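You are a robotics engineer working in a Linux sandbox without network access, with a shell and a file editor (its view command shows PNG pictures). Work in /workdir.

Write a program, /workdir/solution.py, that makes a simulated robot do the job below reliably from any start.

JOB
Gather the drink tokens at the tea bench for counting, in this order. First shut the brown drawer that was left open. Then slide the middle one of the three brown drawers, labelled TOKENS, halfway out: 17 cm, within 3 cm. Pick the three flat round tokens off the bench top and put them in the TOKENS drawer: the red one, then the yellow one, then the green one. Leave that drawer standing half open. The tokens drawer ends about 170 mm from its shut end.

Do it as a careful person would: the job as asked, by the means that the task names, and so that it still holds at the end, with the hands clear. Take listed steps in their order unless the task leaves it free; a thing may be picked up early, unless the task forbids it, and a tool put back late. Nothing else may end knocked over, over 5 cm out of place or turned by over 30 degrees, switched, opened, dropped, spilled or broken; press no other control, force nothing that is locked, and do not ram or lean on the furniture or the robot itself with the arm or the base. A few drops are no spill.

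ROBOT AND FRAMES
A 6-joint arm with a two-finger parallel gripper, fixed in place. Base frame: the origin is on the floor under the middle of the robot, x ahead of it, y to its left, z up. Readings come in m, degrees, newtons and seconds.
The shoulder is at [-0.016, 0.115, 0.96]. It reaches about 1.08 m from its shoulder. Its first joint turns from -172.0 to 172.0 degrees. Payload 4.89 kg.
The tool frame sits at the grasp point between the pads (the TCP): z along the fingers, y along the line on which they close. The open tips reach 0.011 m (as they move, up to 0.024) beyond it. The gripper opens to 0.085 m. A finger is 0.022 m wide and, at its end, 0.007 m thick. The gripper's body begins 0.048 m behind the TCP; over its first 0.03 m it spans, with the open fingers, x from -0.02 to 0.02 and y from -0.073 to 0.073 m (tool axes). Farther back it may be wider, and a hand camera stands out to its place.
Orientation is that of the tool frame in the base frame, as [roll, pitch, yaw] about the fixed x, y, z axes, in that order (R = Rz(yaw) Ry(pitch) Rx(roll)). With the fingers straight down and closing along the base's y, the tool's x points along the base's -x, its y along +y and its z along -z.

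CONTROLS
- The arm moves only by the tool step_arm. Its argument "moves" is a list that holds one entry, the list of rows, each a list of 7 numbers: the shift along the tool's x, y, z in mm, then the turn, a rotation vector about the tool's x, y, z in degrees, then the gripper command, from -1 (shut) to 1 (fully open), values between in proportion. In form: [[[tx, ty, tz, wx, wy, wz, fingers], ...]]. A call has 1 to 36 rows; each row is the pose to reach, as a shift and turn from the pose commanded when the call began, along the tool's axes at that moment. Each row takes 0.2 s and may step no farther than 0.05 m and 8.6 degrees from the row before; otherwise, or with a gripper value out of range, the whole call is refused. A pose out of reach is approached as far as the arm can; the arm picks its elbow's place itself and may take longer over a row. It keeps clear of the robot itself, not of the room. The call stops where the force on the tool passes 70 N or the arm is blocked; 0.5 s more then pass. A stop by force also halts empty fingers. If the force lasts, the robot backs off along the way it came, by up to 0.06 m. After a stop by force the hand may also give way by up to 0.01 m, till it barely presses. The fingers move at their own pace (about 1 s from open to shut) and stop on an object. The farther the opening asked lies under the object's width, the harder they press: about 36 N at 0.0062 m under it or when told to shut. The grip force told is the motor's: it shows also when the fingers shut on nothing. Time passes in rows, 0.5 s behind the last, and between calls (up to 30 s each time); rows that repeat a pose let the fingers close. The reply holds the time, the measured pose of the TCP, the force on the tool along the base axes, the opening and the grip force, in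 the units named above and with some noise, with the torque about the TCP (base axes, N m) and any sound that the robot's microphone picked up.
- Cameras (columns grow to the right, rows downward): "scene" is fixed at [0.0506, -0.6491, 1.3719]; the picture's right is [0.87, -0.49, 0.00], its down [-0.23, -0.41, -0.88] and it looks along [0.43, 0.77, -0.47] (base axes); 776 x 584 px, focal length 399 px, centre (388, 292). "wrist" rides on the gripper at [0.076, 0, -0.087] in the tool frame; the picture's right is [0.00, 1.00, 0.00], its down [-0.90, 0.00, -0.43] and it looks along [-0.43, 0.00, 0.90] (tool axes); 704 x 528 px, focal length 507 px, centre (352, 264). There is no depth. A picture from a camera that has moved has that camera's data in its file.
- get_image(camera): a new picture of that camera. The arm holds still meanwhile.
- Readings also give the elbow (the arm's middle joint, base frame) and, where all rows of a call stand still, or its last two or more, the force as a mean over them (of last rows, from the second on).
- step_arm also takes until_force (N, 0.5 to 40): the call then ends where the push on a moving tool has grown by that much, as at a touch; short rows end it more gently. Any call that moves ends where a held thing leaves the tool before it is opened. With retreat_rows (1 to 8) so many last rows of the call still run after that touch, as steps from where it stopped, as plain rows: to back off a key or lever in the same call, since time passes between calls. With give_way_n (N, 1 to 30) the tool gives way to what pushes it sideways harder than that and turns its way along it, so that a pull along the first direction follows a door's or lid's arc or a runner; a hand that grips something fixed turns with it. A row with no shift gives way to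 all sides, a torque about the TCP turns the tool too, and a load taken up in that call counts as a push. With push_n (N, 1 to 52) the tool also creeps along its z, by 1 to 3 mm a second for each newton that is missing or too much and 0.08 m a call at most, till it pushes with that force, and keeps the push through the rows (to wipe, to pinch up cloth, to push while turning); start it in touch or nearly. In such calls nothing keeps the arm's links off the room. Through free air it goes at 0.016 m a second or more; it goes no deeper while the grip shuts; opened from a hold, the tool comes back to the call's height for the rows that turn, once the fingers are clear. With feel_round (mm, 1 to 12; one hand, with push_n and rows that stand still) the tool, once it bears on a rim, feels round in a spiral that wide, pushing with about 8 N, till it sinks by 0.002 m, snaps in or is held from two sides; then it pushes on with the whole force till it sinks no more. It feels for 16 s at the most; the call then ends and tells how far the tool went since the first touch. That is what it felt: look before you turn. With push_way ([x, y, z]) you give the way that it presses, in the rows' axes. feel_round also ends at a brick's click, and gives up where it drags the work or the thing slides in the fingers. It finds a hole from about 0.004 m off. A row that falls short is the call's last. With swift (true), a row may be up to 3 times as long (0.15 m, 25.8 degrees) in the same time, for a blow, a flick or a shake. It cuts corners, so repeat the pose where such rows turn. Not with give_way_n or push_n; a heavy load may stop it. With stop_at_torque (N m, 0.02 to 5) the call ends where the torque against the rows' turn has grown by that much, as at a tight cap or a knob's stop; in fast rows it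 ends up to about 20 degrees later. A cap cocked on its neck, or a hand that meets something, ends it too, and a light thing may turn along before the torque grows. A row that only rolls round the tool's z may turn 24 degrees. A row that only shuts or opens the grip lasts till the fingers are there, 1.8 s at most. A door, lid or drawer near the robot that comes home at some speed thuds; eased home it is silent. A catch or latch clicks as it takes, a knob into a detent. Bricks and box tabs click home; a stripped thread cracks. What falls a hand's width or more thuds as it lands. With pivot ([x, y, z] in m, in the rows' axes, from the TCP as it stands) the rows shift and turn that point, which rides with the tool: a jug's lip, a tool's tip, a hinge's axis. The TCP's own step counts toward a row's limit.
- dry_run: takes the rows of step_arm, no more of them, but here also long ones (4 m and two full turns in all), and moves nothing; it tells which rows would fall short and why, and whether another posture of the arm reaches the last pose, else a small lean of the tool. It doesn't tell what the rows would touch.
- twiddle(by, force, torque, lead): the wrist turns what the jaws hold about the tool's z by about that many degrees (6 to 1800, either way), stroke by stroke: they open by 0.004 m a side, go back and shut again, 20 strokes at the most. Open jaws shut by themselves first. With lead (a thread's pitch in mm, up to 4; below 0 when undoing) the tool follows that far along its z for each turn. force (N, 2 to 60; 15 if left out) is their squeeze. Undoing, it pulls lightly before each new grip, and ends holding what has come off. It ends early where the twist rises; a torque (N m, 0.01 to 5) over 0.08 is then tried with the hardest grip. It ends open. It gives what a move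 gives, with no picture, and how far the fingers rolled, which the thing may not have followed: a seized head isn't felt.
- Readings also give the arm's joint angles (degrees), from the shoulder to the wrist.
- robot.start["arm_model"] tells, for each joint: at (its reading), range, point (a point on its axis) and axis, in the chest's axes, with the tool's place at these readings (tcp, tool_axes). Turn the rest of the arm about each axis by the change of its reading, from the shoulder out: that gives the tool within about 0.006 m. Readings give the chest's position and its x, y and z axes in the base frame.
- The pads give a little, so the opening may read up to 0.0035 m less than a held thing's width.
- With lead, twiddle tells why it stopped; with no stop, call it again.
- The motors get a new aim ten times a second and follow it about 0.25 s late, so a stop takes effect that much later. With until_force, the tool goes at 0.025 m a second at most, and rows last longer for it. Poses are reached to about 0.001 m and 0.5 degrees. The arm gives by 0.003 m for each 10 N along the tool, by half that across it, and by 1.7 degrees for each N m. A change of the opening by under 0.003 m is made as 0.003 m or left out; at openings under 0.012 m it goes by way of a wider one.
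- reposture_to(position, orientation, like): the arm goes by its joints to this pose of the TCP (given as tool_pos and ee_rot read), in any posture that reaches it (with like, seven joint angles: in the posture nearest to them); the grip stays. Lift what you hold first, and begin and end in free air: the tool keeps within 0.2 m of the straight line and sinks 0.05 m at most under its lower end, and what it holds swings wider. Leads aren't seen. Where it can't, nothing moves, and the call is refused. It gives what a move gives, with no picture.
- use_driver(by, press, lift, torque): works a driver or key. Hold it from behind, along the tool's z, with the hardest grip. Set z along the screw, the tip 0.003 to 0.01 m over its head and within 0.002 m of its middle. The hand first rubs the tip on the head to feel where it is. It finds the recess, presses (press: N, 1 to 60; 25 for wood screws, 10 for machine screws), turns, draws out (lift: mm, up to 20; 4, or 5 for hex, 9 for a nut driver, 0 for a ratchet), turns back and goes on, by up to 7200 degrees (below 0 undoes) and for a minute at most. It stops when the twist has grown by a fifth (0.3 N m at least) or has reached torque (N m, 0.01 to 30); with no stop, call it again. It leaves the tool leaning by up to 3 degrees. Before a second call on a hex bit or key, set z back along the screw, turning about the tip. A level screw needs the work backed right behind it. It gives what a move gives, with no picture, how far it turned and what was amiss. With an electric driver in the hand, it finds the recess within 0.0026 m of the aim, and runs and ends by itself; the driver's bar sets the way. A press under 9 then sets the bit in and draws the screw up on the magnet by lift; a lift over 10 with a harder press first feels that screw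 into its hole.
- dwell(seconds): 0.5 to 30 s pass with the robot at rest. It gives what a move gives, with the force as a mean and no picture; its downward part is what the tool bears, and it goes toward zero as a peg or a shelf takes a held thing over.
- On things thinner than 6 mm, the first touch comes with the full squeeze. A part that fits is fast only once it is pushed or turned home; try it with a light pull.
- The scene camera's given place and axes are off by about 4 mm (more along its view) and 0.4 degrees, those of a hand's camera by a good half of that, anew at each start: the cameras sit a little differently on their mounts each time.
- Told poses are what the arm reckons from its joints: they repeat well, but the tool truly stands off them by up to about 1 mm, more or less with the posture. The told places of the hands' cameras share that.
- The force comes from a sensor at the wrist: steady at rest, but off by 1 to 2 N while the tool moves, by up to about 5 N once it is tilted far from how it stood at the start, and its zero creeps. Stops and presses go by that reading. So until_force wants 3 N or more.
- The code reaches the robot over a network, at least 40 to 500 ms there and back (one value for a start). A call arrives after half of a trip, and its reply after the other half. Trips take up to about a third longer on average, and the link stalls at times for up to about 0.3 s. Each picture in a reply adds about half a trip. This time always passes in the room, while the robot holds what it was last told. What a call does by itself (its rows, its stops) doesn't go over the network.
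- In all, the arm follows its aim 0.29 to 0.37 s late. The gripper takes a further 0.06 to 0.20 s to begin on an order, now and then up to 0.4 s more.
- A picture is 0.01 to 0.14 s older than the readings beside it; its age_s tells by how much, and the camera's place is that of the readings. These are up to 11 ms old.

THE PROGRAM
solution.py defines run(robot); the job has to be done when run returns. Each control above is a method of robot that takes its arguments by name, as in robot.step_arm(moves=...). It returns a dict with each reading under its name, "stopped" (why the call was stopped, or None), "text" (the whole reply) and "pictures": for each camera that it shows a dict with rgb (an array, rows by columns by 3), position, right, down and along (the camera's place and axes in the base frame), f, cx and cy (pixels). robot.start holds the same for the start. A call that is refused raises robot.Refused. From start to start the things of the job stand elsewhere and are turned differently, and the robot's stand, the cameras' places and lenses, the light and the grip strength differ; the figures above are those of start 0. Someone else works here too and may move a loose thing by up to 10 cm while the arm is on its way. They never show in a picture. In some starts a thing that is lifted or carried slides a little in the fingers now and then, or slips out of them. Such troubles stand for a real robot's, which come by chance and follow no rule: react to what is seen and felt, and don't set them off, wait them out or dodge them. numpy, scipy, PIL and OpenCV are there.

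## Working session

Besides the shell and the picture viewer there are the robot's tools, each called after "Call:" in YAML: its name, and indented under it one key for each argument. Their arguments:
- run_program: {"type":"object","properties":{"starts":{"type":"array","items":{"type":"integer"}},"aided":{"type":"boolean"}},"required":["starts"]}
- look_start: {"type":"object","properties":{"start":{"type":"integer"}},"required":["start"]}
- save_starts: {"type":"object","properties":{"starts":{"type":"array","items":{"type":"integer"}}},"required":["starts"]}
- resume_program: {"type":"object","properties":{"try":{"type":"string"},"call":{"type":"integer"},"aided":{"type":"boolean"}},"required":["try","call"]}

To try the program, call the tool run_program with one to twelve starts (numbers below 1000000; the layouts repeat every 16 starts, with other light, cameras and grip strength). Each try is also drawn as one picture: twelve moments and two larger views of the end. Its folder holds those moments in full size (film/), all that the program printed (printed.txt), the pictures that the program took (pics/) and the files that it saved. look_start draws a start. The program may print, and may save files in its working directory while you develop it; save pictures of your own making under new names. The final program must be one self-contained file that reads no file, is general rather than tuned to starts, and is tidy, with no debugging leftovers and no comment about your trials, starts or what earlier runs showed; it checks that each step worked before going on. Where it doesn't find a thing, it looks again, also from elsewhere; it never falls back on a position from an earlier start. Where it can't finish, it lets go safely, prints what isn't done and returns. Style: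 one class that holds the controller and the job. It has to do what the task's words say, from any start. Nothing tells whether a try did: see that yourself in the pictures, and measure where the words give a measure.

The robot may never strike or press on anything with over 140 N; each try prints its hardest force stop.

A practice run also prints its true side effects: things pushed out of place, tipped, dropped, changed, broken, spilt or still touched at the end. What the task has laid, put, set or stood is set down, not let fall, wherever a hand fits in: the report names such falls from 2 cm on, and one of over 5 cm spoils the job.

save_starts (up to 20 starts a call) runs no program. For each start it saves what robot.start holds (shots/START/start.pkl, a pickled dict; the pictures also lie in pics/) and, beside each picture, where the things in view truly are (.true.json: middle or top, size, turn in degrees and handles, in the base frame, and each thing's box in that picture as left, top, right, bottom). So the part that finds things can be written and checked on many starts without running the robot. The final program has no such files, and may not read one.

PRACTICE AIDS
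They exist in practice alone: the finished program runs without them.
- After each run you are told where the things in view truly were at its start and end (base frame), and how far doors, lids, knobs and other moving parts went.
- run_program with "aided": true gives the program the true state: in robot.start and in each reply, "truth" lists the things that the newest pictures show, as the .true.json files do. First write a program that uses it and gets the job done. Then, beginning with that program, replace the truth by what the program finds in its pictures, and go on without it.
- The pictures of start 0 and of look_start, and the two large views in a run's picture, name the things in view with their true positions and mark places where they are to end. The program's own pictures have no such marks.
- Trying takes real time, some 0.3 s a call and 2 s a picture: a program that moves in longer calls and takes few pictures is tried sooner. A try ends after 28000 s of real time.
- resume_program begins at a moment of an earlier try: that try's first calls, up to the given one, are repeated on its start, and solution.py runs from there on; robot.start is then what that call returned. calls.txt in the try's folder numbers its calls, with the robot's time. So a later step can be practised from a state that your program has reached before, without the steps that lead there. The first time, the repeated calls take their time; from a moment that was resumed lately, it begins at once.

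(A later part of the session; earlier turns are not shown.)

Call:
run_program:
  starts: [1,2,3,4,5,6,7,8]
  aided: true

```text
start 1: the program crashed; ended at 87 s after 55 calls; force stops 0; side effects: tea token is still touched; picture: runs/006_start1/film.png
truly, at the start (base frame, m): spoons drawer middle [0.678, 0.221, 0.764], slid to 0.15 (shut 0.0, open 0.336); tokens drawer middle [0.828, -0.23, 0.764], slid to 0.0 (shut 0.0, open 0.336); drink token middle [0.718, -0.044, 0.922], turned -25.0 degrees; drink token middle [0.778, -0.183, 0.922], turned -79.0 degrees; drink token middle [0.668, -0.385, 0.922], turned -122.0 degrees
truly, at the end (base frame, m): tokens drawer middle [0.644, -0.23, 0.764], slid to 0.1844 (shut 0.0, open 0.336); drink token middle [0.572, -0.294, 0.849], turned 13.0 degrees; inside of the tokens drawer top [0.689, -0.23, 0.725], turned 0.0 degrees; drink token middle [0.668, -0.385, 0.922], turned -122.0 degrees; drink token middle [0.587, -0.327, 0.727], turned -54.0 degrees; drink token middle [0.586, -0.26, 0.727], turned -102.0 degrees; drink token middle [0.629, -0.327, 0.727], turned -104.0 degrees; drink token middle [0.632, -0.263, 0.727], turned 139.0 degrees; drink token middle [0.587, -0.221, 0.727], turned 1.0 degrees; drink token middle [0.591, -0.373, 0.727], turned -130.0 degrees; drink token middle [0.632, -0.372, 0.727], turned 153.0 degrees; drink token middle [0.671, -0.325, 0.727], turned -22.0 degrees; drink token middle [0.673, -0.261, 0.727], turned 174.0 degrees; drink token middle [0.672, -0.216, 0.727], turned -119.0 degrees; drink token middle [0.674, -0.371, 0.727], turned -145.0 degrees; drink token middle [0.588, -0.152, 0.727], turned -178.0 degrees
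truly, parts that move: spoons drawer slides from 0 (shut) to 336 (open) mm: 150 at the start, -0 to 150.1 on the way, -0 at the end; tokens drawer slides from 0 (shut) to 336 (open) mm: 0 at the start, 0 to 184.4 on the way, 184.4 at the end; coffee cupboard door turns from 0 (shut) to 110 (open) degrees: 0 at the start, 0 to 0 on the way, 0 at the end; tea cupboard door turns from 0 (shut) to 110 (open) degrees: 0 at the start, 0 to 0 on the way, 0 at the end
STOP None []
move t 73.7 [0.7176, -0.0439, 0.9496] [-180.0, 0.1, -179.9] F [0.0, -0.1, 0.7] T [0.0, -0.01, 0.0] gap 0.05 0.1 q [-15.5, 25.6, 0.0, 87.2, 112.9, 90.0, -15.7] STOP None []
TOUCH t 75.9 [0.7182, -0.0441, 0.9406] [-180.0, 0.1, -179.9] F [0.0, -0.3, 1.4] T [0.05, -0.01, 0.0] gap 0.05 0.1 q [-15.6, 26.1, 0.0, 87.8, 114.0, 90.0, -15.7] STOP stopped in row 7: the force on the tool changed by as much as was asked; the commanded pose now lies on the row's line, as far along as the tool got []
move t 76.9 [0.7181, -0.0441, 0.9427] [-180.0, 0.1, -179.9] F [0.3, -0.3, 0.4] T [0.06, 0.01, -0.01] gap 0.05 0.0 q [-15.6, 26.0, 0.0, 87.7, 113.8, 90.0, -15.7] STOP None []
fingers t 78.8 [0.7182, -0.044, 0.9432] [-180.0, 0.1, -179.9] F [0.0, -0.3, 1.9] T [0.06, 0.01, -0.01] gap 0.0312 34.3 q [-15.6, 26.0, 0.0, 87.6, 113.7, 90.0, -15.7] STOP None []
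move t 80.2 [0.7182, -0.044, 0.9542] [-180.0, 0.1, -179.9] F [0.2, -0.5, 0.2] T [0.06, 0.01, -0.04] gap 0.0312 34.3 q [-15.6, 25.4, 0.0, 86.7, 112.3, 90.0, -15.7] STOP None []
move t 83.2 [0.6744, -0.2939, 0.958] [179.8, -0.1, -142.2] F [-0.1, -0.1, 0.5] T [-0.01, 0.0, 0.0] gap 0.0312 34.2 q [-36.9, 28.1, 0.0, 81.9, 109.9, 90.0, -74.7] STOP None []
move t 85.4 [0.5721, -0.2932, 0.9597] [-179.8, -0.1, -141.8] F [0.2, -0.2, 0.6] T [0.04, 0.02, -0.03] gap 0.0312 34.3 q [-42.8, 16.3, 0.0, 98.9, 115.3, 90.2, -81.0] STOP None []
move t 87.0 [0.5728, -0.2934, 0.8702] [-179.8, -0.2, -141.8] F [0.3, -0.3, 1.0] T [0.05, 0.04, -0.01] gap 0.0312 35.5 q [-42.8, 22.8, 0.0, 104.9, 128.0, 90.2, -81.0] STOP None []
Traceback (most recent call last):
  File "solution.py", line 111, in run
    a.path(poses[2:] + [(poses[-1][0] - [0, 0, 0.003 * k], poses[-1][1]) for k in range(1, 8)], until_force=4, tag='FLOOR')
    ~~~~~~^^^^^^^^^^^^^^^^^^^^^^^^^^^^^^^^^^^^^^^^^^^^^^^^^^^^^^^^^^^^^^^^^^^^^^^^^^^^^^^^^^^^^^^^^^^^^^^^^^^^^^^^^^^^^^^^^
  File "solution.py", line 46, in path
    self.r = self.robot.step_arm(moves=[rows], **kw)
             ~~~~~~~~~~~~~~~~~~~^^^^^^^^^^^^^^^^^^^^
Refused: row 5 steps farther than a row can; nothing moved

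start 2: the program crashed; ended at 92 s after 55 calls; force stops 0; side effects: tea token is still touched; picture: runs/006_start2/film.png
truly, at the start (base frame, m): spoons drawer middle [0.678, 0.221, 0.764], slid to 0.15 (shut 0.0, open 0.336); tokens drawer middle [0.828, -0.23, 0.764], slid to 0.0 (shut 0.0, open 0.336); drink token middle [0.692, -0.014, 0.922], turned -121.0 degrees; drink token middle [0.725, -0.208, 0.922], turned 87.0 degrees; drink token middle [0.668, -0.367, 0.922], turned 96.0 degrees
truly, at the end (base frame, m): spoons drawer middle [0.828, 0.221, 0.764], slid to 0.0 (shut 0.0, open 0.336); tokens drawer middle [0.644, -0.23, 0.764], slid to 0.1837 (shut 0.0, open 0.336); drink token middle [0.572, -0.294, 0.849], turned -89.0 degrees; inside of the tokens drawer top [0.69, -0.23, 0.725], turned 0.0 degrees; drink token middle [0.668, -0.367, 0.922], turned 96.0 degrees; drink token middle [0.587, -0.327, 0.727], turned -54.0 degrees; drink token middle [0.587, -0.26, 0.727], turned -102.0 degrees; drink token middle [0.63, -0.327, 0.727], turned -104.0 degrees; drink token middle [0.633, -0.263, 0.727], turned 139.0 degrees; drink token middle [0.588, -0.221, 0.727], turned 1.0 degrees; drink token middle [0.592, -0.373, 0.727], turned -130.0 degrees; drink token middle [0.633, -0.372, 0.727], turned 153.0 degrees; drink token middle [0.672, -0.325, 0.727], turned -22.0 degrees; drink token middle [0.673, -0.261, 0.727], turned 174.0 degrees; drink token middle [0.673, -0.216, 0.727], turned -119.0 degrees; drink token middle [0.675, -0.371, 0.727], turned -145.0 degrees
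truly, parts that move: spoons drawer slides from 0 (shut) to 336 (open) mm: 150 at the start, -0 to 150 on the way, 0 at the end; tokens drawer slides from 0 (shut) to 336 (open) mm: 0 at the start, 0 to 183.7 on the way, 183.7 at the end; coffee cupboard door turns from 0 (shut) to 110 (open) degrees: 0 at the start, 0 to 0 on the way, 0 at the end; tea cupboard door turns from 0 (shut) to 110 (open) degrees: 0 at the start, 0 to 0 on the way, 0 at the end
 0.922]
move t 77.0 [0.69, -0.0714, 0.9503] [179.9, 0.4, -179.8] F [0.0, 0.2, 0.6] T [-0.04, 0.01, -0.02] gap 0.0499 0.0 q [-18.8, 22.3, 0.0, 92.1, 114.6, 89.8, -19.0] STOP None []
TOUCH t 79.4 [0.6898, -0.071, 0.9406] [-180.0, 0.2, -179.9] F [-0.3, -0.5, 1.1] T [0.07, -0.06, 0.01] gap 0.0499 0.5 q [-18.7, 22.9, 0.0, 92.7, 115.8, 89.9, -18.8] STOP stopped in row 8: the force on the tool changed by as much as was asked; the commanded pose now lies on the row's line, as far along as the tool got []
move t 80.5 [0.69, -0.0712, 0.9426] [-179.9, 0.3, -179.9] F [-0.2, -0.4, 0.4] T [0.08, -0.01, 0.0] gap 0.0499 0.0 q [-18.7, 22.7, 0.0, 92.6, 115.6, 90.0, -18.8] STOP None []
fingers t 82.6 [0.69, -0.0709, 0.943] [-180.0, 0.2, -179.9] F [-0.1, -0.5, 1.0] T [0.04, 0.01, -0.01] gap 0.0317 29.5 q [-18.7, 22.7, 0.0, 92.6, 115.5, 89.9, -18.8] STOP None []
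move t 84.1 [0.6898, -0.0709, 0.9548] [-180.0, 0.3, -179.9] F [-0.2, -0.5, -0.1] T [0.08, -0.04, -0.05] gap 0.0317 29.7 q [-18.7, 22.1, 0.0, 91.7, 113.9, 89.9, -18.8] STOP None []
move t 87.3 [0.6754, -0.2937, 0.9564] [179.8, 0.1, -141.7] F [-0.3, 0.3, 0.8] T [-0.04, -0.03, -0.01] gap 0.0317 29.7 q [-36.9, 28.3, 0.0, 82.0, 110.1, 89.9, -75.1] STOP None []
move t 89.8 [0.572, -0.2927, 0.96] [-180.0, -0.1, -142.2] F [0.1, -0.2, 0.7] T [0.04, 0.02, 0.0] gap 0.0317 30.1 q [-42.8, 16.3, 0.0, 98.7, 115.0, 90.1, -80.7] STOP None []
move t 91.5 [0.5727, -0.2936, 0.8705] [-180.0, -0.1, -142.2] F [-0.2, 0.2, 0.4] T [-0.03, -0.04, 0.0] gap 0.0317 30.0 q [-42.9, 22.8, 0.0, 104.8, 127.6, 90.1, -80.7] STOP None []
Traceback (most recent call last):
  File "solution.py", line 111, in run
    a.path(poses[2:] + [(poses[-1][0] - [0, 0, 0.003 * k], poses[-1][1]) for k in range(1, 8)], until_force=4, tag='FLOOR')
    ~~~~~~^^^^^^^^^^^^^^^^^^^^^^^^^^^^^^^^^^^^^^^^^^^^^^^^^^^^^^^^^^^^^^^^^^^^^^^^^^^^^^^^^^^^^^^^^^^^^^^^^^^^^^^^^^^^^^^^^
  File "solution.py", line 46, in path
    self.r = self.robot.step_arm(moves=[rows], **kw)
             ~~~~~~~~~~~~~~~~~~~^^^^^^^^^^^^^^^^^^^^
Refused: row 5 steps farther than a row can; nothing moved

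start 3: the program crashed; ended at 88 s after 55 calls; force stops 0; side effects: tea token is still touched; picture: runs/006_start3/film.png
truly, at the start (base frame, m): spoons drawer middle [0.678, 0.271, 0.764], slid to 0.15 (shut 0.0, open 0.336); tokens drawer middle [0.828, -0.18, 0.764], slid to 0.0 (shut 0.0, open 0.336); drink token middle [0.677, 0.015, 0.922], turned 85.0 degrees; drink token middle [0.684, -0.163, 0.922], turned -175.0 degrees; drink token middle [0.756, -0.295, 0.922], turned -19.0 degrees
truly, at the end (base frame, m): spoons drawer middle [0.828, 0.271, 0.764], slid to 0.0001 (shut 0.0, open 0.336); tokens drawer middle [0.643, -0.18, 0.764], slid to 0.1848 (shut 0.0, open 0.336); drink token middle [0.574, -0.242, 0.849], turned 125.0 degrees; inside of the tokens drawer top [0.689, -0.18, 0.725], turned 0.0 degrees; drink token middle [0.756, -0.295, 0.922], turned -19.0 degrees; drink token middle [0.586, -0.21, 0.727], turned -102.0 degrees; drink token middle [0.586, -0.277, 0.727], turned -54.0 degrees; drink token middle [0.629, -0.277, 0.727], turned -104.0 degrees; drink token middle [0.632, -0.213, 0.727], turned 139.0 degrees; drink token middle [0.587, -0.171, 0.727], turned 1.0 degrees; drink token middle [0.591, -0.323, 0.727], turned -130.0 degrees; drink token middle [0.632, -0.322, 0.727], turned 153.0 degrees; drink token middle [0.671, -0.275, 0.727], turned -22.0 degrees; drink token middle [0.672, -0.211, 0.727], turned 174.0 degrees; drink token middle [0.672, -0.166, 0.727], turned -119.0 degrees; drink token middle [0.674, -0.321, 0.727], turned -145.0 degrees
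truly, parts that move: spoons drawer slides from 0 (shut) to 336 (open) mm: 150 at the start, 0.1 to 150 on the way, 0.1 at the end; tokens drawer slides from 0 (shut) to 336 (open) mm: 0 at the start, 0 to 184.8 on the way, 184.8 at the end; coffee cupboard door turns from 0 (shut) to 110 (open) degrees: 0 at the start, 0 to 0 on the way, 0 at the end; tea cupboard door turns from 0 (shut) to 110 (open) degrees: 0 at the start, 0 to 0 on the way, 0 at the end
.9506] [179.9, -0.1, 179.8] F [0.5, -0.9, 0.8] T [0.11, 0.07, 0.0] gap 0.0504 0.1 q [-12.6, 27.6, 0.0, 83.9, 111.4, 90.0, -12.3] STOP None []
TOUCH t 76.8 [0.7348, -0.013, 0.9409] [180.0, 0.0, 179.8] F [0.0, -1.0, 1.3] T [0.13, -0.02, 0.01] gap 0.0504 0.1 q [-12.6, 28.1, 0.0, 84.8, 112.8, 90.0, -12.4] STOP stopped in row 7: the force on the tool changed by as much as was asked; the commanded pose now lies on the row's line, as far along as the tool got []
move t 77.8 [0.7346, -0.0131, 0.9429] [180.0, 0.0, 179.8] F [0.1, -0.8, 1.2] T [0.13, 0.01, -0.02] gap 0.0504 0.0 q [-12.6, 27.9, 0.0, 84.6, 112.6, 90.0, -12.3] STOP None []
MOVED [0.734, -0.013, 0.922] [0.737, -0.014, 0.922]
fingers t 79.5 [0.7346, -0.013, 0.9434] [180.0, 0.0, 179.8] F [0.2, -0.9, 2.2] T [0.16, 0.03, -0.01] gap 0.0317 23.4 q [-12.6, 27.9, 0.0, 84.6, 112.5, 90.0, -12.3] STOP None []
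move t 80.9 [0.7341, -0.0131, 0.9549] [180.0, 0.0, 179.8] F [0.3, 0.4, 0.0] T [-0.06, 0.04, -0.01] gap 0.0317 23.6 q [-12.6, 27.3, 0.0, 83.8, 111.1, 90.0, -12.3] STOP None []
move t 83.6 [0.6757, -0.2438, 0.9566] [-179.8, -0.1, -141.9] F [1.0, -0.6, 0.1] T [0.08, 0.14, 0.0] gap 0.0317 23.8 q [-33.2, 25.6, 0.0, 86.1, 111.8, 90.2, -71.4] STOP None []
move t 85.7 [0.5724, -0.2429, 0.9603] [179.9, 0.0, -141.9] F [0.3, -0.7, 0.6] T [0.11, 0.04, -0.01] gap 0.0317 23.6 q [-39.0, 13.4, 0.0, 102.4, 115.7, 90.0, -77.2] STOP None []
move t 87.3 [0.5721, -0.2429, 0.87] [179.9, 0.0, -141.8] F [0.3, -0.6, 0.9] T [0.08, 0.03, 0.0] gap 0.0317 23.8 q [-39.1, 20.2, 0.0, 108.8, 128.9, 90.0, -77.2] STOP None []
Traceback (most recent call last):
  File "solution.py", line 111, in run
    a.path(poses[2:] + [(poses[-1][0] - [0, 0, 0.003 * k], poses[-1][1]) for k in range(1, 8)], until_force=4, tag='FLOOR')
    ~~~~~~^^^^^^^^^^^^^^^^^^^^^^^^^^^^^^^^^^^^^^^^^^^^^^^^^^^^^^^^^^^^^^^^^^^^^^^^^^^^^^^^^^^^^^^^^^^^^^^^^^^^^^^^^^^^^^^^^
  File "solution.py", line 46, in path
    self.r = self.robot.step_arm(moves=[rows], **kw)
             ~~~~~~~~~~~~~~~~~~~^^^^^^^^^^^^^^^^^^^^
Refused: row 5 steps farther than a row can; nothing moved

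start 4: the program crashed; ended at 92 s after 55 calls; force stops 0; side effects: tea token is still touched; picture: runs/006_start4/film.png
truly, at the start (base frame, m): spoons drawer middle [0.728, 0.221, 0.764], slid to 0.15 (shut 0.0, open 0.336); tokens drawer middle [0.878, -0.23, 0.764], slid to 0.0 (shut 0.0, open 0.336); drink token middle [0.825, -0.034, 0.922], turned -137.0 degrees; drink token middle [0.766, -0.23, 0.922], turned 175.0 degrees; drink token middle [0.801, -0.45, 0.922], turned -104.0 degrees
truly, at the end (base frame, m): spoons drawer middle [0.878, 0.221, 0.764], slid to 0.0001 (shut 0.0, open 0.336); tokens drawer middle [0.693, -0.23, 0.764], slid to 0.1852 (shut 0.0, open 0.336); drink token middle [0.623, -0.293, 0.849], turned -99.0 degrees; inside of the tokens drawer top [0.738, -0.23, 0.725], turned 0.0 degrees; drink token middle [0.766, -0.23, 0.922], turned 175.0 degrees; drink token middle [0.801, -0.45, 0.922], turned -104.0 degrees; drink token middle [0.635, -0.26, 0.727], turned -102.0 degrees; drink token middle [0.636, -0.327, 0.727], turned -54.0 degrees; drink token middle [0.678, -0.327, 0.727], turned -104.0 degrees; drink token middle [0.681, -0.263, 0.727], turned 139.0 degrees; drink token middle [0.637, -0.221, 0.727], turned 1.0 degrees; drink token middle [0.64, -0.373, 0.727], turned -130.0 degrees; drink token middle [0.682, -0.221, 0.727], turned -106.0 degrees; drink token middle [0.681, -0.372, 0.727], turned 153.0 degrees; drink token middle [0.72, -0.325, 0.727], turned -22.0 degrees; drink token middle [0.722, -0.261, 0.727], turned 174.0 degrees
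truly, parts that move: spoons drawer slides from 0 (shut) to 336 (open) mm: 150 at the start, 0.1 to 150.4 on the way, 0.1 at the end; tokens drawer slides from 0 (shut) to 336 (open) mm: 0 at the start, 0 to 185.2 on the way, 185.2 at the end; coffee cupboard door turns from 0 (shut) to 110 (open) degrees: 0 at the start, 0 to 0 on the way, 0 at the end; tea cupboard door turns from 0 (shut) to 110 (open) degrees: 0 at the start, 0 to 0 on the way, 0 at the end
move t 76.9 [0.8254, -0.0341, 0.9504] [-179.9, -0.1, -179.6] F [0.1, -0.6, -0.5] T [0.08, 0.02, 0.03] gap 0.0504 0.0 q [-12.6, 40.0, 0.0, 63.7, 103.7, 90.1, -12.9] STOP None []
TOUCH t 79.3 [0.825, -0.034, 0.9411] [-179.9, -0.1, -179.7] F [-0.5, -1.0, 0.5] T [0.14, -0.06, 0.01] gap 0.0504 0.0 q [-12.6, 40.4, 0.0, 64.5, 104.8, 90.1, -12.9] STOP stopped in row 8: the force on the tool changed by as much as was asked; the commanded pose now lies on the row's line, as far along as the tool got []
move t 80.4 [0.8246, -0.0341, 0.9431] [-179.9, -0.1, -179.7] F [-0.6, -0.5, -0.1] T [0.07, -0.08, -0.02] gap 0.0504 0.1 q [-12.6, 40.3, 0.0, 64.4, 104.6, 90.1, -12.9] STOP None []
fingers t 82.6 [0.8249, -0.0344, 0.9436] [-180.0, 0.3, -179.7] F [0.4, -0.4, 2.6] T [0.03, 0.08, 0.01] gap 0.0312 40.7 q [-12.7, 40.1, 0.0, 64.7, 105.1, 89.9, -13.0] STOP None []
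move t 84.1 [0.8247, -0.0343, 0.955] [179.9, 0.3, -179.7] F [0.3, 0.3, 0.0] T [-0.03, 0.05, -0.02] gap 0.0312 40.4 q [-12.7, 39.6, 0.0, 63.8, 103.7, 89.8, -13.0] STOP None []
move t 87.6 [0.7255, -0.2936, 0.9576] [179.7, -0.2, -142.4] F [0.1, 0.0, -0.5] T [0.02, 0.03, -0.01] gap 0.0312 40.8 q [-34.4, 34.4, 0.0, 71.9, 106.0, 90.1, -71.9] STOP None []
move t 89.9 [0.6209, -0.2941, 0.9585] [179.9, 0.1, -141.9] F [0.3, -0.2, -0.5] T [0.05, 0.03, 0.01] gap 0.0312 40.8 q [-39.9, 21.9, 0.0, 91.2, 113.0, 89.9, -78.0] STOP None []
move t 91.6 [0.6227, -0.2934, 0.8708] [-179.6, 0.1, -141.9] F [-0.9, -0.5, -1.0] T [0.08, -0.12, 0.01] gap 0.0312 40.5 q [-39.7, 27.6, 0.0, 97.3, 125.3, 90.0, -77.9] STOP None []
Traceback (most recent call last):
  File "solution.py", line 111, in run
    a.path(poses[2:] + [(poses[-1][0] - [0, 0, 0.003 * k], poses[-1][1]) for k in range(1, 8)], until_force=4, tag='FLOOR')
    ~~~~~~^^^^^^^^^^^^^^^^^^^^^^^^^^^^^^^^^^^^^^^^^^^^^^^^^^^^^^^^^^^^^^^^^^^^^^^^^^^^^^^^^^^^^^^^^^^^^^^^^^^^^^^^^^^^^^^^^
  File "solution.py", line 46, in path
    self.r = self.robot.step_arm(moves=[rows], **kw)
             ~~~~~~~~~~~~~~~~~~~^^^^^^^^^^^^^^^^^^^^
Refused: row 5 steps farther than a row can; nothing moved

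start 5: the program crashed; ended at 77 s after 55 calls; force stops 0; side effects: tea token is still touched; picture: runs/006_start5/film.png
truly, at the start (base frame, m): spoons drawer middle [0.678, 0.271, 0.764], slid to 0.15 (shut 0.0, open 0.336); tokens drawer middle [0.828, -0.18, 0.764], slid to 0.0 (shut 0.0, open 0.336); drink token middle [0.764, 0.002, 0.922], turned 79.0 degrees; drink token middle [0.685, -0.18, 0.922], turned -8.0 degrees; drink token middle [0.674, -0.365, 0.922], turned 50.0 degrees
truly, at the end (base frame, m): spoons drawer middle [0.828, 0.271, 0.764], slid to -0.0 (shut 0.0, open 0.336); tokens drawer middle [0.644, -0.18, 0.764], slid to 0.1839 (shut 0.0, open 0.336); drink token middle [0.573, -0.243, 0.849], turned 117.0 degrees; inside of the tokens drawer top [0.69, -0.18, 0.725], turned 0.0 degrees; drink token middle [0.674, -0.365, 0.922], turned 50.0 degrees; drink token middle [0.587, -0.277, 0.727], turned -54.0 degrees; drink token middle [0.587, -0.21, 0.727], turned -102.0 degrees; drink token middle [0.63, -0.277, 0.727], turned -104.0 degrees; drink token middle [0.633, -0.213, 0.727], turned 139.0 degrees; drink token middle [0.588, -0.171, 0.727], turned 1.0 degrees; drink token middle [0.591, -0.323, 0.727], turned -130.0 degrees; drink token middle [0.633, -0.171, 0.727], turned -106.0 degrees; drink token middle [0.633, -0.322, 0.727], turned 153.0 degrees; drink token middle [0.672, -0.275, 0.727], turned -22.0 degrees; drink token middle [0.673, -0.211, 0.727], turned 174.0 degrees; drink token middle [0.673, -0.166, 0.727], turned -119.0 degrees
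truly, parts that move: spoons drawer slides from 0 (shut) to 336 (open) mm: 150 at the start, -0 to 150.1 on the way, -0 at the end; tokens drawer slides from 0 (shut) to 336 (open) mm: 0 at the start, 0 to 183.9 on the way, 183.9 at the end; coffee cupboard door turns from 0 (shut) to 110 (open) degrees: 0 at the start, 0 to 0 on the way, 0 at the end; tea cupboard door turns from 0 (shut) to 110 (open) degrees: 0 at the start, 0 to 0 on the way, 0 at the end
0.6] STOP None []
move t 65.8 [0.7639, 0.0018, 0.9493] [-179.9, -0.2, 179.9] F [-0.2, 0.2, 0.7] T [-0.02, -0.03, 0.01] gap 0.05 0.0 q [-10.8, 31.5, 0.0, 77.9, 109.3, 90.1, -10.7] STOP None []
TOUCH t 67.7 [0.7638, 0.0017, 0.941] [-180.0, -0.2, 179.9] F [0.1, 0.4, 1.2] T [-0.05, -0.02, 0.0] gap 0.05 0.7 q [-10.8, 31.9, 0.0, 78.7, 110.4, 90.1, -10.7] STOP stopped in row 7: the force on the tool changed by as much as was asked; the commanded pose now lies on the row's line, as far along as the tool got []
move t 68.6 [0.7636, 0.0015, 0.9432] [-179.9, -0.2, 179.9] F [0.0, 0.4, 0.1] T [-0.06, -0.01, 0.0] gap 0.05 0.1 q [-10.8, 31.8, 0.0, 78.5, 110.1, 90.1, -10.7] STOP None []
fingers t 70.0 [0.7639, 0.0015, 0.9437] [179.9, 0.2, 179.9] F [-0.3, 0.2, 0.7] T [-0.06, -0.02, 0.01] gap 0.0313 25.7 q [-10.9, 31.6, 0.0, 78.8, 110.6, 89.8, -10.8] STOP None []
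move t 71.2 [0.7636, 0.0017, 0.955] [179.8, 0.2, 179.9] F [-0.1, 0.6, -0.3] T [-0.08, -0.02, 0.0] gap 0.0313 26.1 q [-10.9, 31.0, 0.0, 78.0, 109.2, 89.8, -10.8] STOP None []
move t 73.9 [0.6759, -0.2447, 0.9578] [-179.8, -0.1, -141.8] F [-0.3, 0.5, 0.3] T [-0.07, -0.01, -0.01] gap 0.0313 26.2 q [-33.2, 25.6, 0.0, 85.9, 111.7, 90.2, -71.5] STOP None []
move t 75.7 [0.572, -0.2427, 0.9603] [179.7, -0.1, -141.8] F [0.4, 0.6, 0.3] T [-0.06, 0.07, 0.0] gap 0.0313 25.8 q [-39.0, 13.5, 0.0, 102.3, 115.5, 90.0, -77.2] STOP None []
move t 77.2 [0.5729, -0.2439, 0.8702] [-179.9, -0.2, -142.3] F [0.0, 0.2, 0.4] T [-0.03, 0.0, 0.01] gap 0.0313 26.2 q [-39.0, 20.2, 0.0, 108.7, 129.0, 90.2, -76.7] STOP None []
Traceback (most recent call last):
  File "solution.py", line 111, in run
    a.path(poses[2:] + [(poses[-1][0] - [0, 0, 0.003 * k], poses[-1][1]) for k in range(1, 8)], until_force=4, tag='FLOOR')
    ~~~~~~^^^^^^^^^^^^^^^^^^^^^^^^^^^^^^^^^^^^^^^^^^^^^^^^^^^^^^^^^^^^^^^^^^^^^^^^^^^^^^^^^^^^^^^^^^^^^^^^^^^^^^^^^^^^^^^^^
  File "solution.py", line 46, in path
    self.r = self.robot.step_arm(moves=[rows], **kw)
             ~~~~~~~~~~~~~~~~~~~^^^^^^^^^^^^^^^^^^^^
Refused: row 5 steps farther than a row can; nothing moved

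start 6: the program crashed; ended at 80 s after 55 calls; force stops 0; side effects: tea token is still touched; picture: runs/006_start6/film.png
truly, at the start (base frame, m): spoons drawer middle [0.778, 0.321, 0.764], slid to 0.15 (shut 0.0, open 0.336); tokens drawer middle [0.928, -0.13, 0.764], slid to 0.0 (shut 0.0, open 0.336); drink token middle [0.778, 0.024, 0.922], turned -147.0 degrees; drink token middle [0.834, -0.086, 0.922], turned 57.0 degrees; drink token middle [0.865, -0.297, 0.922], turned -67.0 degrees
truly, at the end (base frame, m): spoons drawer middle [0.928, 0.321, 0.764], slid to 0.0 (shut 0.0, open 0.336); tokens drawer middle [0.744, -0.13, 0.764], slid to 0.1845 (shut 0.0, open 0.336); drink token middle [0.672, -0.193, 0.847], turned -112.0 degrees; inside of the tokens drawer top [0.789, -0.13, 0.725], turned 0.0 degrees; drink token middle [0.865, -0.297, 0.922], turned -67.0 degrees; drink token middle [0.686, -0.16, 0.727], turned -102.0 degrees; drink token middle [0.686, -0.227, 0.727], turned -54.0 degrees; drink token middle [0.729, -0.227, 0.727], turned -104.0 degrees; drink token middle [0.732, -0.163, 0.727], turned 139.0 degrees; drink token middle [0.687, -0.121, 0.727], turned 1.0 degrees; drink token middle [0.691, -0.273, 0.727], turned -130.0 degrees; drink token middle [0.733, -0.121, 0.727], turned -106.0 degrees; drink token middle [0.732, -0.272, 0.727], turned 153.0 degrees; drink token middle [0.771, -0.225, 0.727], turned -22.0 degrees; drink token middle [0.772, -0.161, 0.727], turned 174.0 degrees; drink token middle [0.772, -0.116, 0.727], turned -119.0 degrees
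truly, parts that move: spoons drawer slides from 0 (shut) to 336 (open) mm: 150 at the start, -0 to 150.1 on the way, 0 at the end; tokens drawer slides from 0 (shut) to 336 (open) mm: 0 at the start, 0 to 184.5 on the way, 184.5 at the end; coffee cupboard door turns from 0 (shut) to 110 (open) degrees: 0 at the start, 0 to 0 on the way, 0 at the end; tea cupboard door turns from 0 (shut) to 110 (open) degrees: 0 at the start, 0 to 0 on the way, 0 at the end
 89.8, -9.1] STOP None []
move t 67.4 [0.7776, 0.0243, 0.9497] [179.8, -0.1, -179.8] F [-0.2, -0.3, 0.7] T [0.03, -0.03, 0.02] gap 0.0501 0.0 q [-8.9, 33.3, 0.0, 75.0, 108.2, 89.8, -9.1] STOP None []
TOUCH t 69.6 [0.7779, 0.0241, 0.9409] [179.9, -0.1, -179.8] F [-0.6, -0.5, 1.9] T [0.03, -0.12, 0.01] gap 0.0501 0.5 q [-8.9, 33.8, 0.0, 75.7, 109.3, 89.9, -9.0] STOP stopped in row 8: the force on the tool changed by as much as was asked; the commanded pose now lies on the row's line, as far along as the tool got []
move t 70.6 [0.778, 0.0242, 0.943] [179.8, 0.0, -179.8] F [-0.3, -0.5, 0.0] T [0.06, -0.05, 0.01] gap 0.0501 0.0 q [-8.9, 33.7, 0.0, 75.5, 109.1, 89.8, -9.1] STOP None []
fingers t 72.3 [0.778, 0.024, 0.9435] [179.8, 0.0, 180.0] F [-0.8, -0.4, 0.5] T [0.04, -0.1, 0.0] gap 0.0316 44.2 q [-8.9, 33.6, 0.0, 75.5, 109.1, 89.8, -8.9] STOP None []
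move t 73.7 [0.7779, 0.024, 0.9545] [179.8, 0.0, 180.0] F [-0.4, 0.1, -0.8] T [-0.01, -0.05, 0.0] gap 0.0316 44.2 q [-8.9, 33.1, 0.0, 74.6, 107.6, 89.8, -8.9] STOP None []
move t 76.2 [0.7746, -0.1933, 0.9575] [180.0, -0.1, -142.1] F [0.0, 0.2, -0.9] T [-0.04, 0.01, -0.01] gap 0.0316 43.9 q [-25.5, 36.1, 0.0, 69.3, 105.3, 90.1, -63.5] STOP None []
move t 78.0 [0.6715, -0.1939, 0.9596] [180.0, -0.1, -142.1] F [0.4, 0.0, 0.2] T [0.01, 0.06, 0.0] gap 0.0316 43.9 q [-29.6, 22.9, 0.0, 89.6, 112.5, 90.1, -67.5] STOP None []
move t 79.6 [0.6722, -0.1931, 0.8703] [180.0, -0.1, -142.1] F [-0.2, 0.1, 0.5] T [-0.01, -0.02, 0.02] gap 0.0308 43.9 q [-29.5, 28.7, 0.0, 95.5, 124.2, 90.1, -67.4] STOP None []
Traceback (most recent call last):
  File "solution.py", line 111, in run
    a.path(poses[2:] + [(poses[-1][0] - [0, 0, 0.003 * k], poses[-1][1]) for k in range(1, 8)], until_force=4, tag='FLOOR')
    ~~~~~~^^^^^^^^^^^^^^^^^^^^^^^^^^^^^^^^^^^^^^^^^^^^^^^^^^^^^^^^^^^^^^^^^^^^^^^^^^^^^^^^^^^^^^^^^^^^^^^^^^^^^^^^^^^^^^^^^
  File "solution.py", line 46, in path
    self.r = self.robot.step_arm(moves=[rows], **kw)
             ~~~~~~~~~~~~~~~~~~~^^^^^^^^^^^^^^^^^^^^
Refused: row 5 steps farther than a row can; nothing moved

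start 7: the program crashed; ended at 107 s after 70 calls; force stops 0; side effects: coffee token was dropped, not set down; drink token was let fall 20 cm into its place; picture: runs/006_start7/film.png
truly, at the start (base frame, m): spoons drawer middle [0.678, 0.271, 0.764], slid to 0.15 (shut 0.0, open 0.336); tokens drawer middle [0.828, -0.18, 0.764], slid to 0.0 (shut 0.0, open 0.336); drink token middle [0.694, 0.004, 0.922], turned 50.0 degrees; drink token middle [0.758, -0.128, 0.922], turned 40.0 degrees; drink token middle [0.707, -0.303, 0.922], turned 86.0 degrees
truly, at the end (base frame, m): spoons drawer middle [0.828, 0.271, 0.764], slid to 0.0 (shut 0.0, open 0.336); tokens drawer middle [0.643, -0.18, 0.764], slid to 0.1855 (shut 0.0, open 0.336); inside of the tokens drawer top [0.688, -0.18, 0.725], turned 0.0 degrees; drink token middle [0.611, -0.226, 0.73], turned -31.0 degrees; drink token middle [0.707, -0.303, 0.922], turned 86.0 degrees; drink token middle [0.585, -0.168, 0.727], turned 1.0 degrees; drink token middle [0.587, -0.102, 0.727], turned -178.0 degrees; drink token middle [0.629, -0.1, 0.727], turned 146.0 degrees; drink token middle [0.633, -0.171, 0.727], turned -105.0 degrees; drink token middle [0.584, -0.209, 0.727], turned -102.0 degrees; drink token middle [0.591, -0.056, 0.727], turned 24.0 degrees; drink token middle [0.628, -0.06, 0.727], turned -167.0 degrees; drink token middle [0.631, -0.213, 0.727], turned 139.0 degrees; drink token middle [0.671, -0.166, 0.727], turned -119.0 degrees; drink token middle [0.673, -0.099, 0.727], turned -118.0 degrees; drink token middle [0.672, -0.211, 0.727], turned 174.0 degrees
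truly, parts that move: spoons drawer slides from 0 (shut) to 336 (open) mm: 150 at the start, -0 to 150.2 on the way, 0 at the end; tokens drawer slides from 0 (shut) to 336 (open) mm: 0 at the start, 0 to 185.5 on the way, 185.5 at the end; coffee cupboard door turns from 0 (shut) to 110 (open) degrees: 0 at the start, 0 to 0 on the way, 0 at the end; tea cupboard door turns from 0 (shut) to 110 (open) degrees: 0 at the start, 0 to 0 on the way, 0 at the end
, -0.1, 0.4] T [0.02, 0.0, 0.02] gap 0.0504 0.0 q [-21.3, 32.0, 0.0, 77.0, 109.3, 89.9, -21.1] STOP None []
TOUCH t 94.5 [0.7585, -0.128, 0.9419] [-180.0, 0.2, 179.8] F [-0.3, 0.0, 1.3] T [0.0, -0.04, 0.0] gap 0.0504 0.1 q [-21.3, 32.5, 0.0, 77.7, 110.4, 89.9, -21.1] STOP stopped in row 7: the force on the tool changed by as much as was asked; the commanded pose now lies on the row's line, as far along as the tool got []
move t 95.7 [0.7585, -0.1279, 0.9441] [-180.0, 0.3, 179.8] F [-0.3, -0.3, 0.4] T [0.05, -0.03, -0.01] gap 0.0504 0.0 q [-21.3, 32.4, 0.0, 77.5, 110.2, 89.9, -21.1] STOP None []
fingers t 97.8 [0.7583, -0.1278, 0.9445] [-180.0, 0.3, 179.8] F [-0.3, 0.1, 1.5] T [0.0, 0.0, -0.01] gap 0.0317 38.1 q [-21.3, 32.3, 0.0, 77.5, 110.1, 89.9, -21.1] STOP None []
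move t 99.3 [0.7583, -0.1279, 0.9557] [-180.0, 0.3, 179.8] F [-0.5, 0.1, -0.7] T [0.0, -0.05, -0.02] gap 0.0317 37.6 q [-21.3, 31.8, 0.0, 76.6, 108.7, 89.9, -21.1] STOP None []
move t 102.0 [0.675, -0.1371, 0.9572] [180.0, 0.0, -141.7] F [0.6, -0.5, 0.4] T [0.1, 0.1, 0.0] gap 0.0317 37.7 q [-24.8, 21.6, 0.0, 91.9, 113.4, 90.0, -63.1] STOP None []
move t 104.5 [0.5722, -0.1361, 0.9602] [179.8, -0.2, -142.2] F [0.1, -0.3, 0.3] T [0.06, 0.02, -0.02] gap 0.0 30.6 q [-29.5, 8.7, 0.0, 108.2, 116.7, 90.1, -67.3] STOP stopped in row 5: the held thing left the tool; the commanded pose is now the measured one []
move t 106.3 [0.5722, -0.136, 0.8697] [179.8, -0.1, -142.2] F [-0.3, -0.3, 0.7] T [0.04, -0.04, 0.0] gap 0.0 30.5 q [-29.5, 16.0, 0.0, 114.9, 130.7, 90.1, -67.3] STOP None []
Traceback (most recent call last):
  File "solution.py", line 111, in run
    a.path(poses[2:] + [(poses[-1][0] - [0, 0, 0.003 * k], poses[-1][1]) for k in range(1, 8)], until_force=4, tag='FLOOR')
    ~~~~~~^^^^^^^^^^^^^^^^^^^^^^^^^^^^^^^^^^^^^^^^^^^^^^^^^^^^^^^^^^^^^^^^^^^^^^^^^^^^^^^^^^^^^^^^^^^^^^^^^^^^^^^^^^^^^^^^^
  File "solution.py", line 46, in path
    self.r = self.robot.step_arm(moves=[rows], **kw)
             ~~~~~~~~~~~~~~~~~~~^^^^^^^^^^^^^^^^^^^^
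Refused: row 5 steps farther than a row can; nothing moved

start 8: the program crashed; ended at 104 s after 55 calls; force stops 0; side effects: tea token is still touched; picture: runs/006_start8/film.png
truly, at the start (base frame, m): spoons drawer middle [0.728, 0.221, 0.764], slid to 0.15 (shut 0.0, open 0.336); tokens drawer middle [0.878, -0.23, 0.764], slid to 0.0 (shut 0.0, open 0.336); drink token middle [0.782, -0.089, 0.922], turned 46.0 degrees; drink token middle [0.787, -0.182, 0.922], turned 130.0 degrees; drink token middle [0.832, -0.418, 0.922], turned 88.0 degrees
truly, at the end (base frame, m): tokens drawer middle [0.694, -0.23, 0.764], slid to 0.1845 (shut 0.0, open 0.336); drink token middle [0.622, -0.294, 0.849], turned 84.0 degrees; inside of the tokens drawer top [0.739, -0.23, 0.725], turned 0.0 degrees; drink token middle [0.832, -0.418, 0.922], turned 88.0 degrees; drink token middle [0.636, -0.327, 0.727], turned -54.0 degrees; drink token middle [0.636, -0.26, 0.727], turned -102.0 degrees; drink token middle [0.679, -0.327, 0.727], turned -104.0 degrees; drink token middle [0.682, -0.263, 0.727], turned 139.0 degrees; drink token middle [0.637, -0.221, 0.727], turned 1.0 degrees; drink token middle [0.641, -0.373, 0.727], turned -130.0 degrees; drink token middle [0.683, -0.221, 0.727], turned -106.0 degrees; drink token middle [0.682, -0.372, 0.727], turned 153.0 degrees; drink token middle [0.721, -0.325, 0.727], turned -22.0 degrees; drink token middle [0.722, -0.261, 0.727], turned 174.0 degrees; drink token middle [0.722, -0.216, 0.727], turned -119.0 degrees; drink token middle [0.724, -0.371, 0.727], turned -145.0 degrees
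truly, parts that move: spoons drawer slides from 0 (shut) to 336 (open) mm: 150 at the start, -0 to 150.1 on the way, 0 at the end; tokens drawer slides from 0 (shut) to 336 (open) mm: 0 at the start, 0 to 184.5 on the way, 184.5 at the end; coffee cupboard door turns from 0 (shut) to 110 (open) degrees: 0 at the start, 0 to 0 on the way, 0 at the end; tea cupboard door turns from 0 (shut) to 110 (open) degrees: 0 at the start, 0 to 0 on the way, 0 at the end
STOP None []
move t 86.6 [0.7823, -0.0895, 0.9505] [179.9, 0.2, -180.0] F [0.0, -0.8, 0.4] T [0.13, 0.0, -0.01] gap 0.0504 0.2 q [-17.7, 34.5, 0.0, 73.0, 107.6, 89.8, -17.7] STOP None []
TOUCH t 89.3 [0.7826, -0.0893, 0.941] [179.9, 0.1, -180.0] F [0.7, 0.3, 1.0] T [-0.06, 0.09, 0.01] gap 0.0504 0.4 q [-17.7, 35.0, 0.0, 73.7, 108.8, 89.9, -17.7] STOP stopped in row 9: the force on the tool changed by as much as was asked; the commanded pose now lies on the row's line, as far along as the tool got []
move t 90.6 [0.782, -0.0898, 0.9428] [179.9, 0.2, -180.0] F [0.9, -0.2, 0.0] T [0.01, 0.14, 0.01] gap 0.0504 0.1 q [-17.8, 34.8, 0.0, 73.7, 108.6, 89.8, -17.7] STOP None []
fingers t 93.2 [0.7814, -0.089, 0.9435] [-180.0, 0.2, -180.0] F [1.0, -1.2, 1.7] T [0.02, 0.11, 0.01] gap 0.0312 23.0 q [-17.7, 34.7, 0.0, 73.7, 108.6, 89.9, -17.7] STOP None []
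move t 94.9 [0.7817, -0.0898, 0.9548] [179.9, 0.2, -180.0] F [0.6, -0.9, 0.2] T [0.12, 0.08, -0.02] gap 0.0312 23.2 q [-17.8, 34.3, 0.0, 72.7, 107.2, 89.9, -17.7] STOP None []
move t 98.5 [0.7245, -0.2932, 0.9576] [-179.9, -0.3, -142.2] F [0.4, -1.4, 0.1] T [0.18, 0.06, -0.02] gap 0.0312 23.2 q [-34.3, 34.1, 0.0, 72.6, 106.7, 90.3, -72.1] STOP None []
move t 101.4 [0.6219, -0.2931, 0.9593] [179.9, 0.0, -142.2] F [0.5, -0.4, 0.4] T [0.04, 0.07, -0.01] gap 0.0312 23.0 q [-39.8, 22.0, 0.0, 90.9, 112.8, 90.0, -77.5] STOP None []
move t 103.3 [0.6224, -0.2932, 0.8705] [179.8, 0.0, -141.7] F [0.3, -0.9, 0.8] T [0.12, 0.05, -0.03] gap 0.0312 23.0 q [-39.7, 27.8, 0.0, 96.9, 124.5, 90.0, -78.0] STOP None []
Traceback (most recent call last):
  File "solution.py", line 111, in run
    a.path(poses[2:] + [(poses[-1][0] - [0, 0, 0.003 * k], poses[-1][1]) for k in range(1, 8)], until_force=4, tag='FLOOR')
    ~~~~~~^^^^^^^^^^^^^^^^^^^^^^^^^^^^^^^^^^^^^^^^^^^^^^^^^^^^^^^^^^^^^^^^^^^^^^^^^^^^^^^^^^^^^^^^^^^^^^^^^^^^^^^^^^^^^^^^^
  File "solution.py", line 46, in path
    self.r = self.robot.step_arm(moves=[rows], **kw)
             ~~~~~~~~~~~~~~~~~~~^^^^^^^^^^^^^^^^^^^^
Refused: row 5 steps farther than a row can; nothing moved
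```

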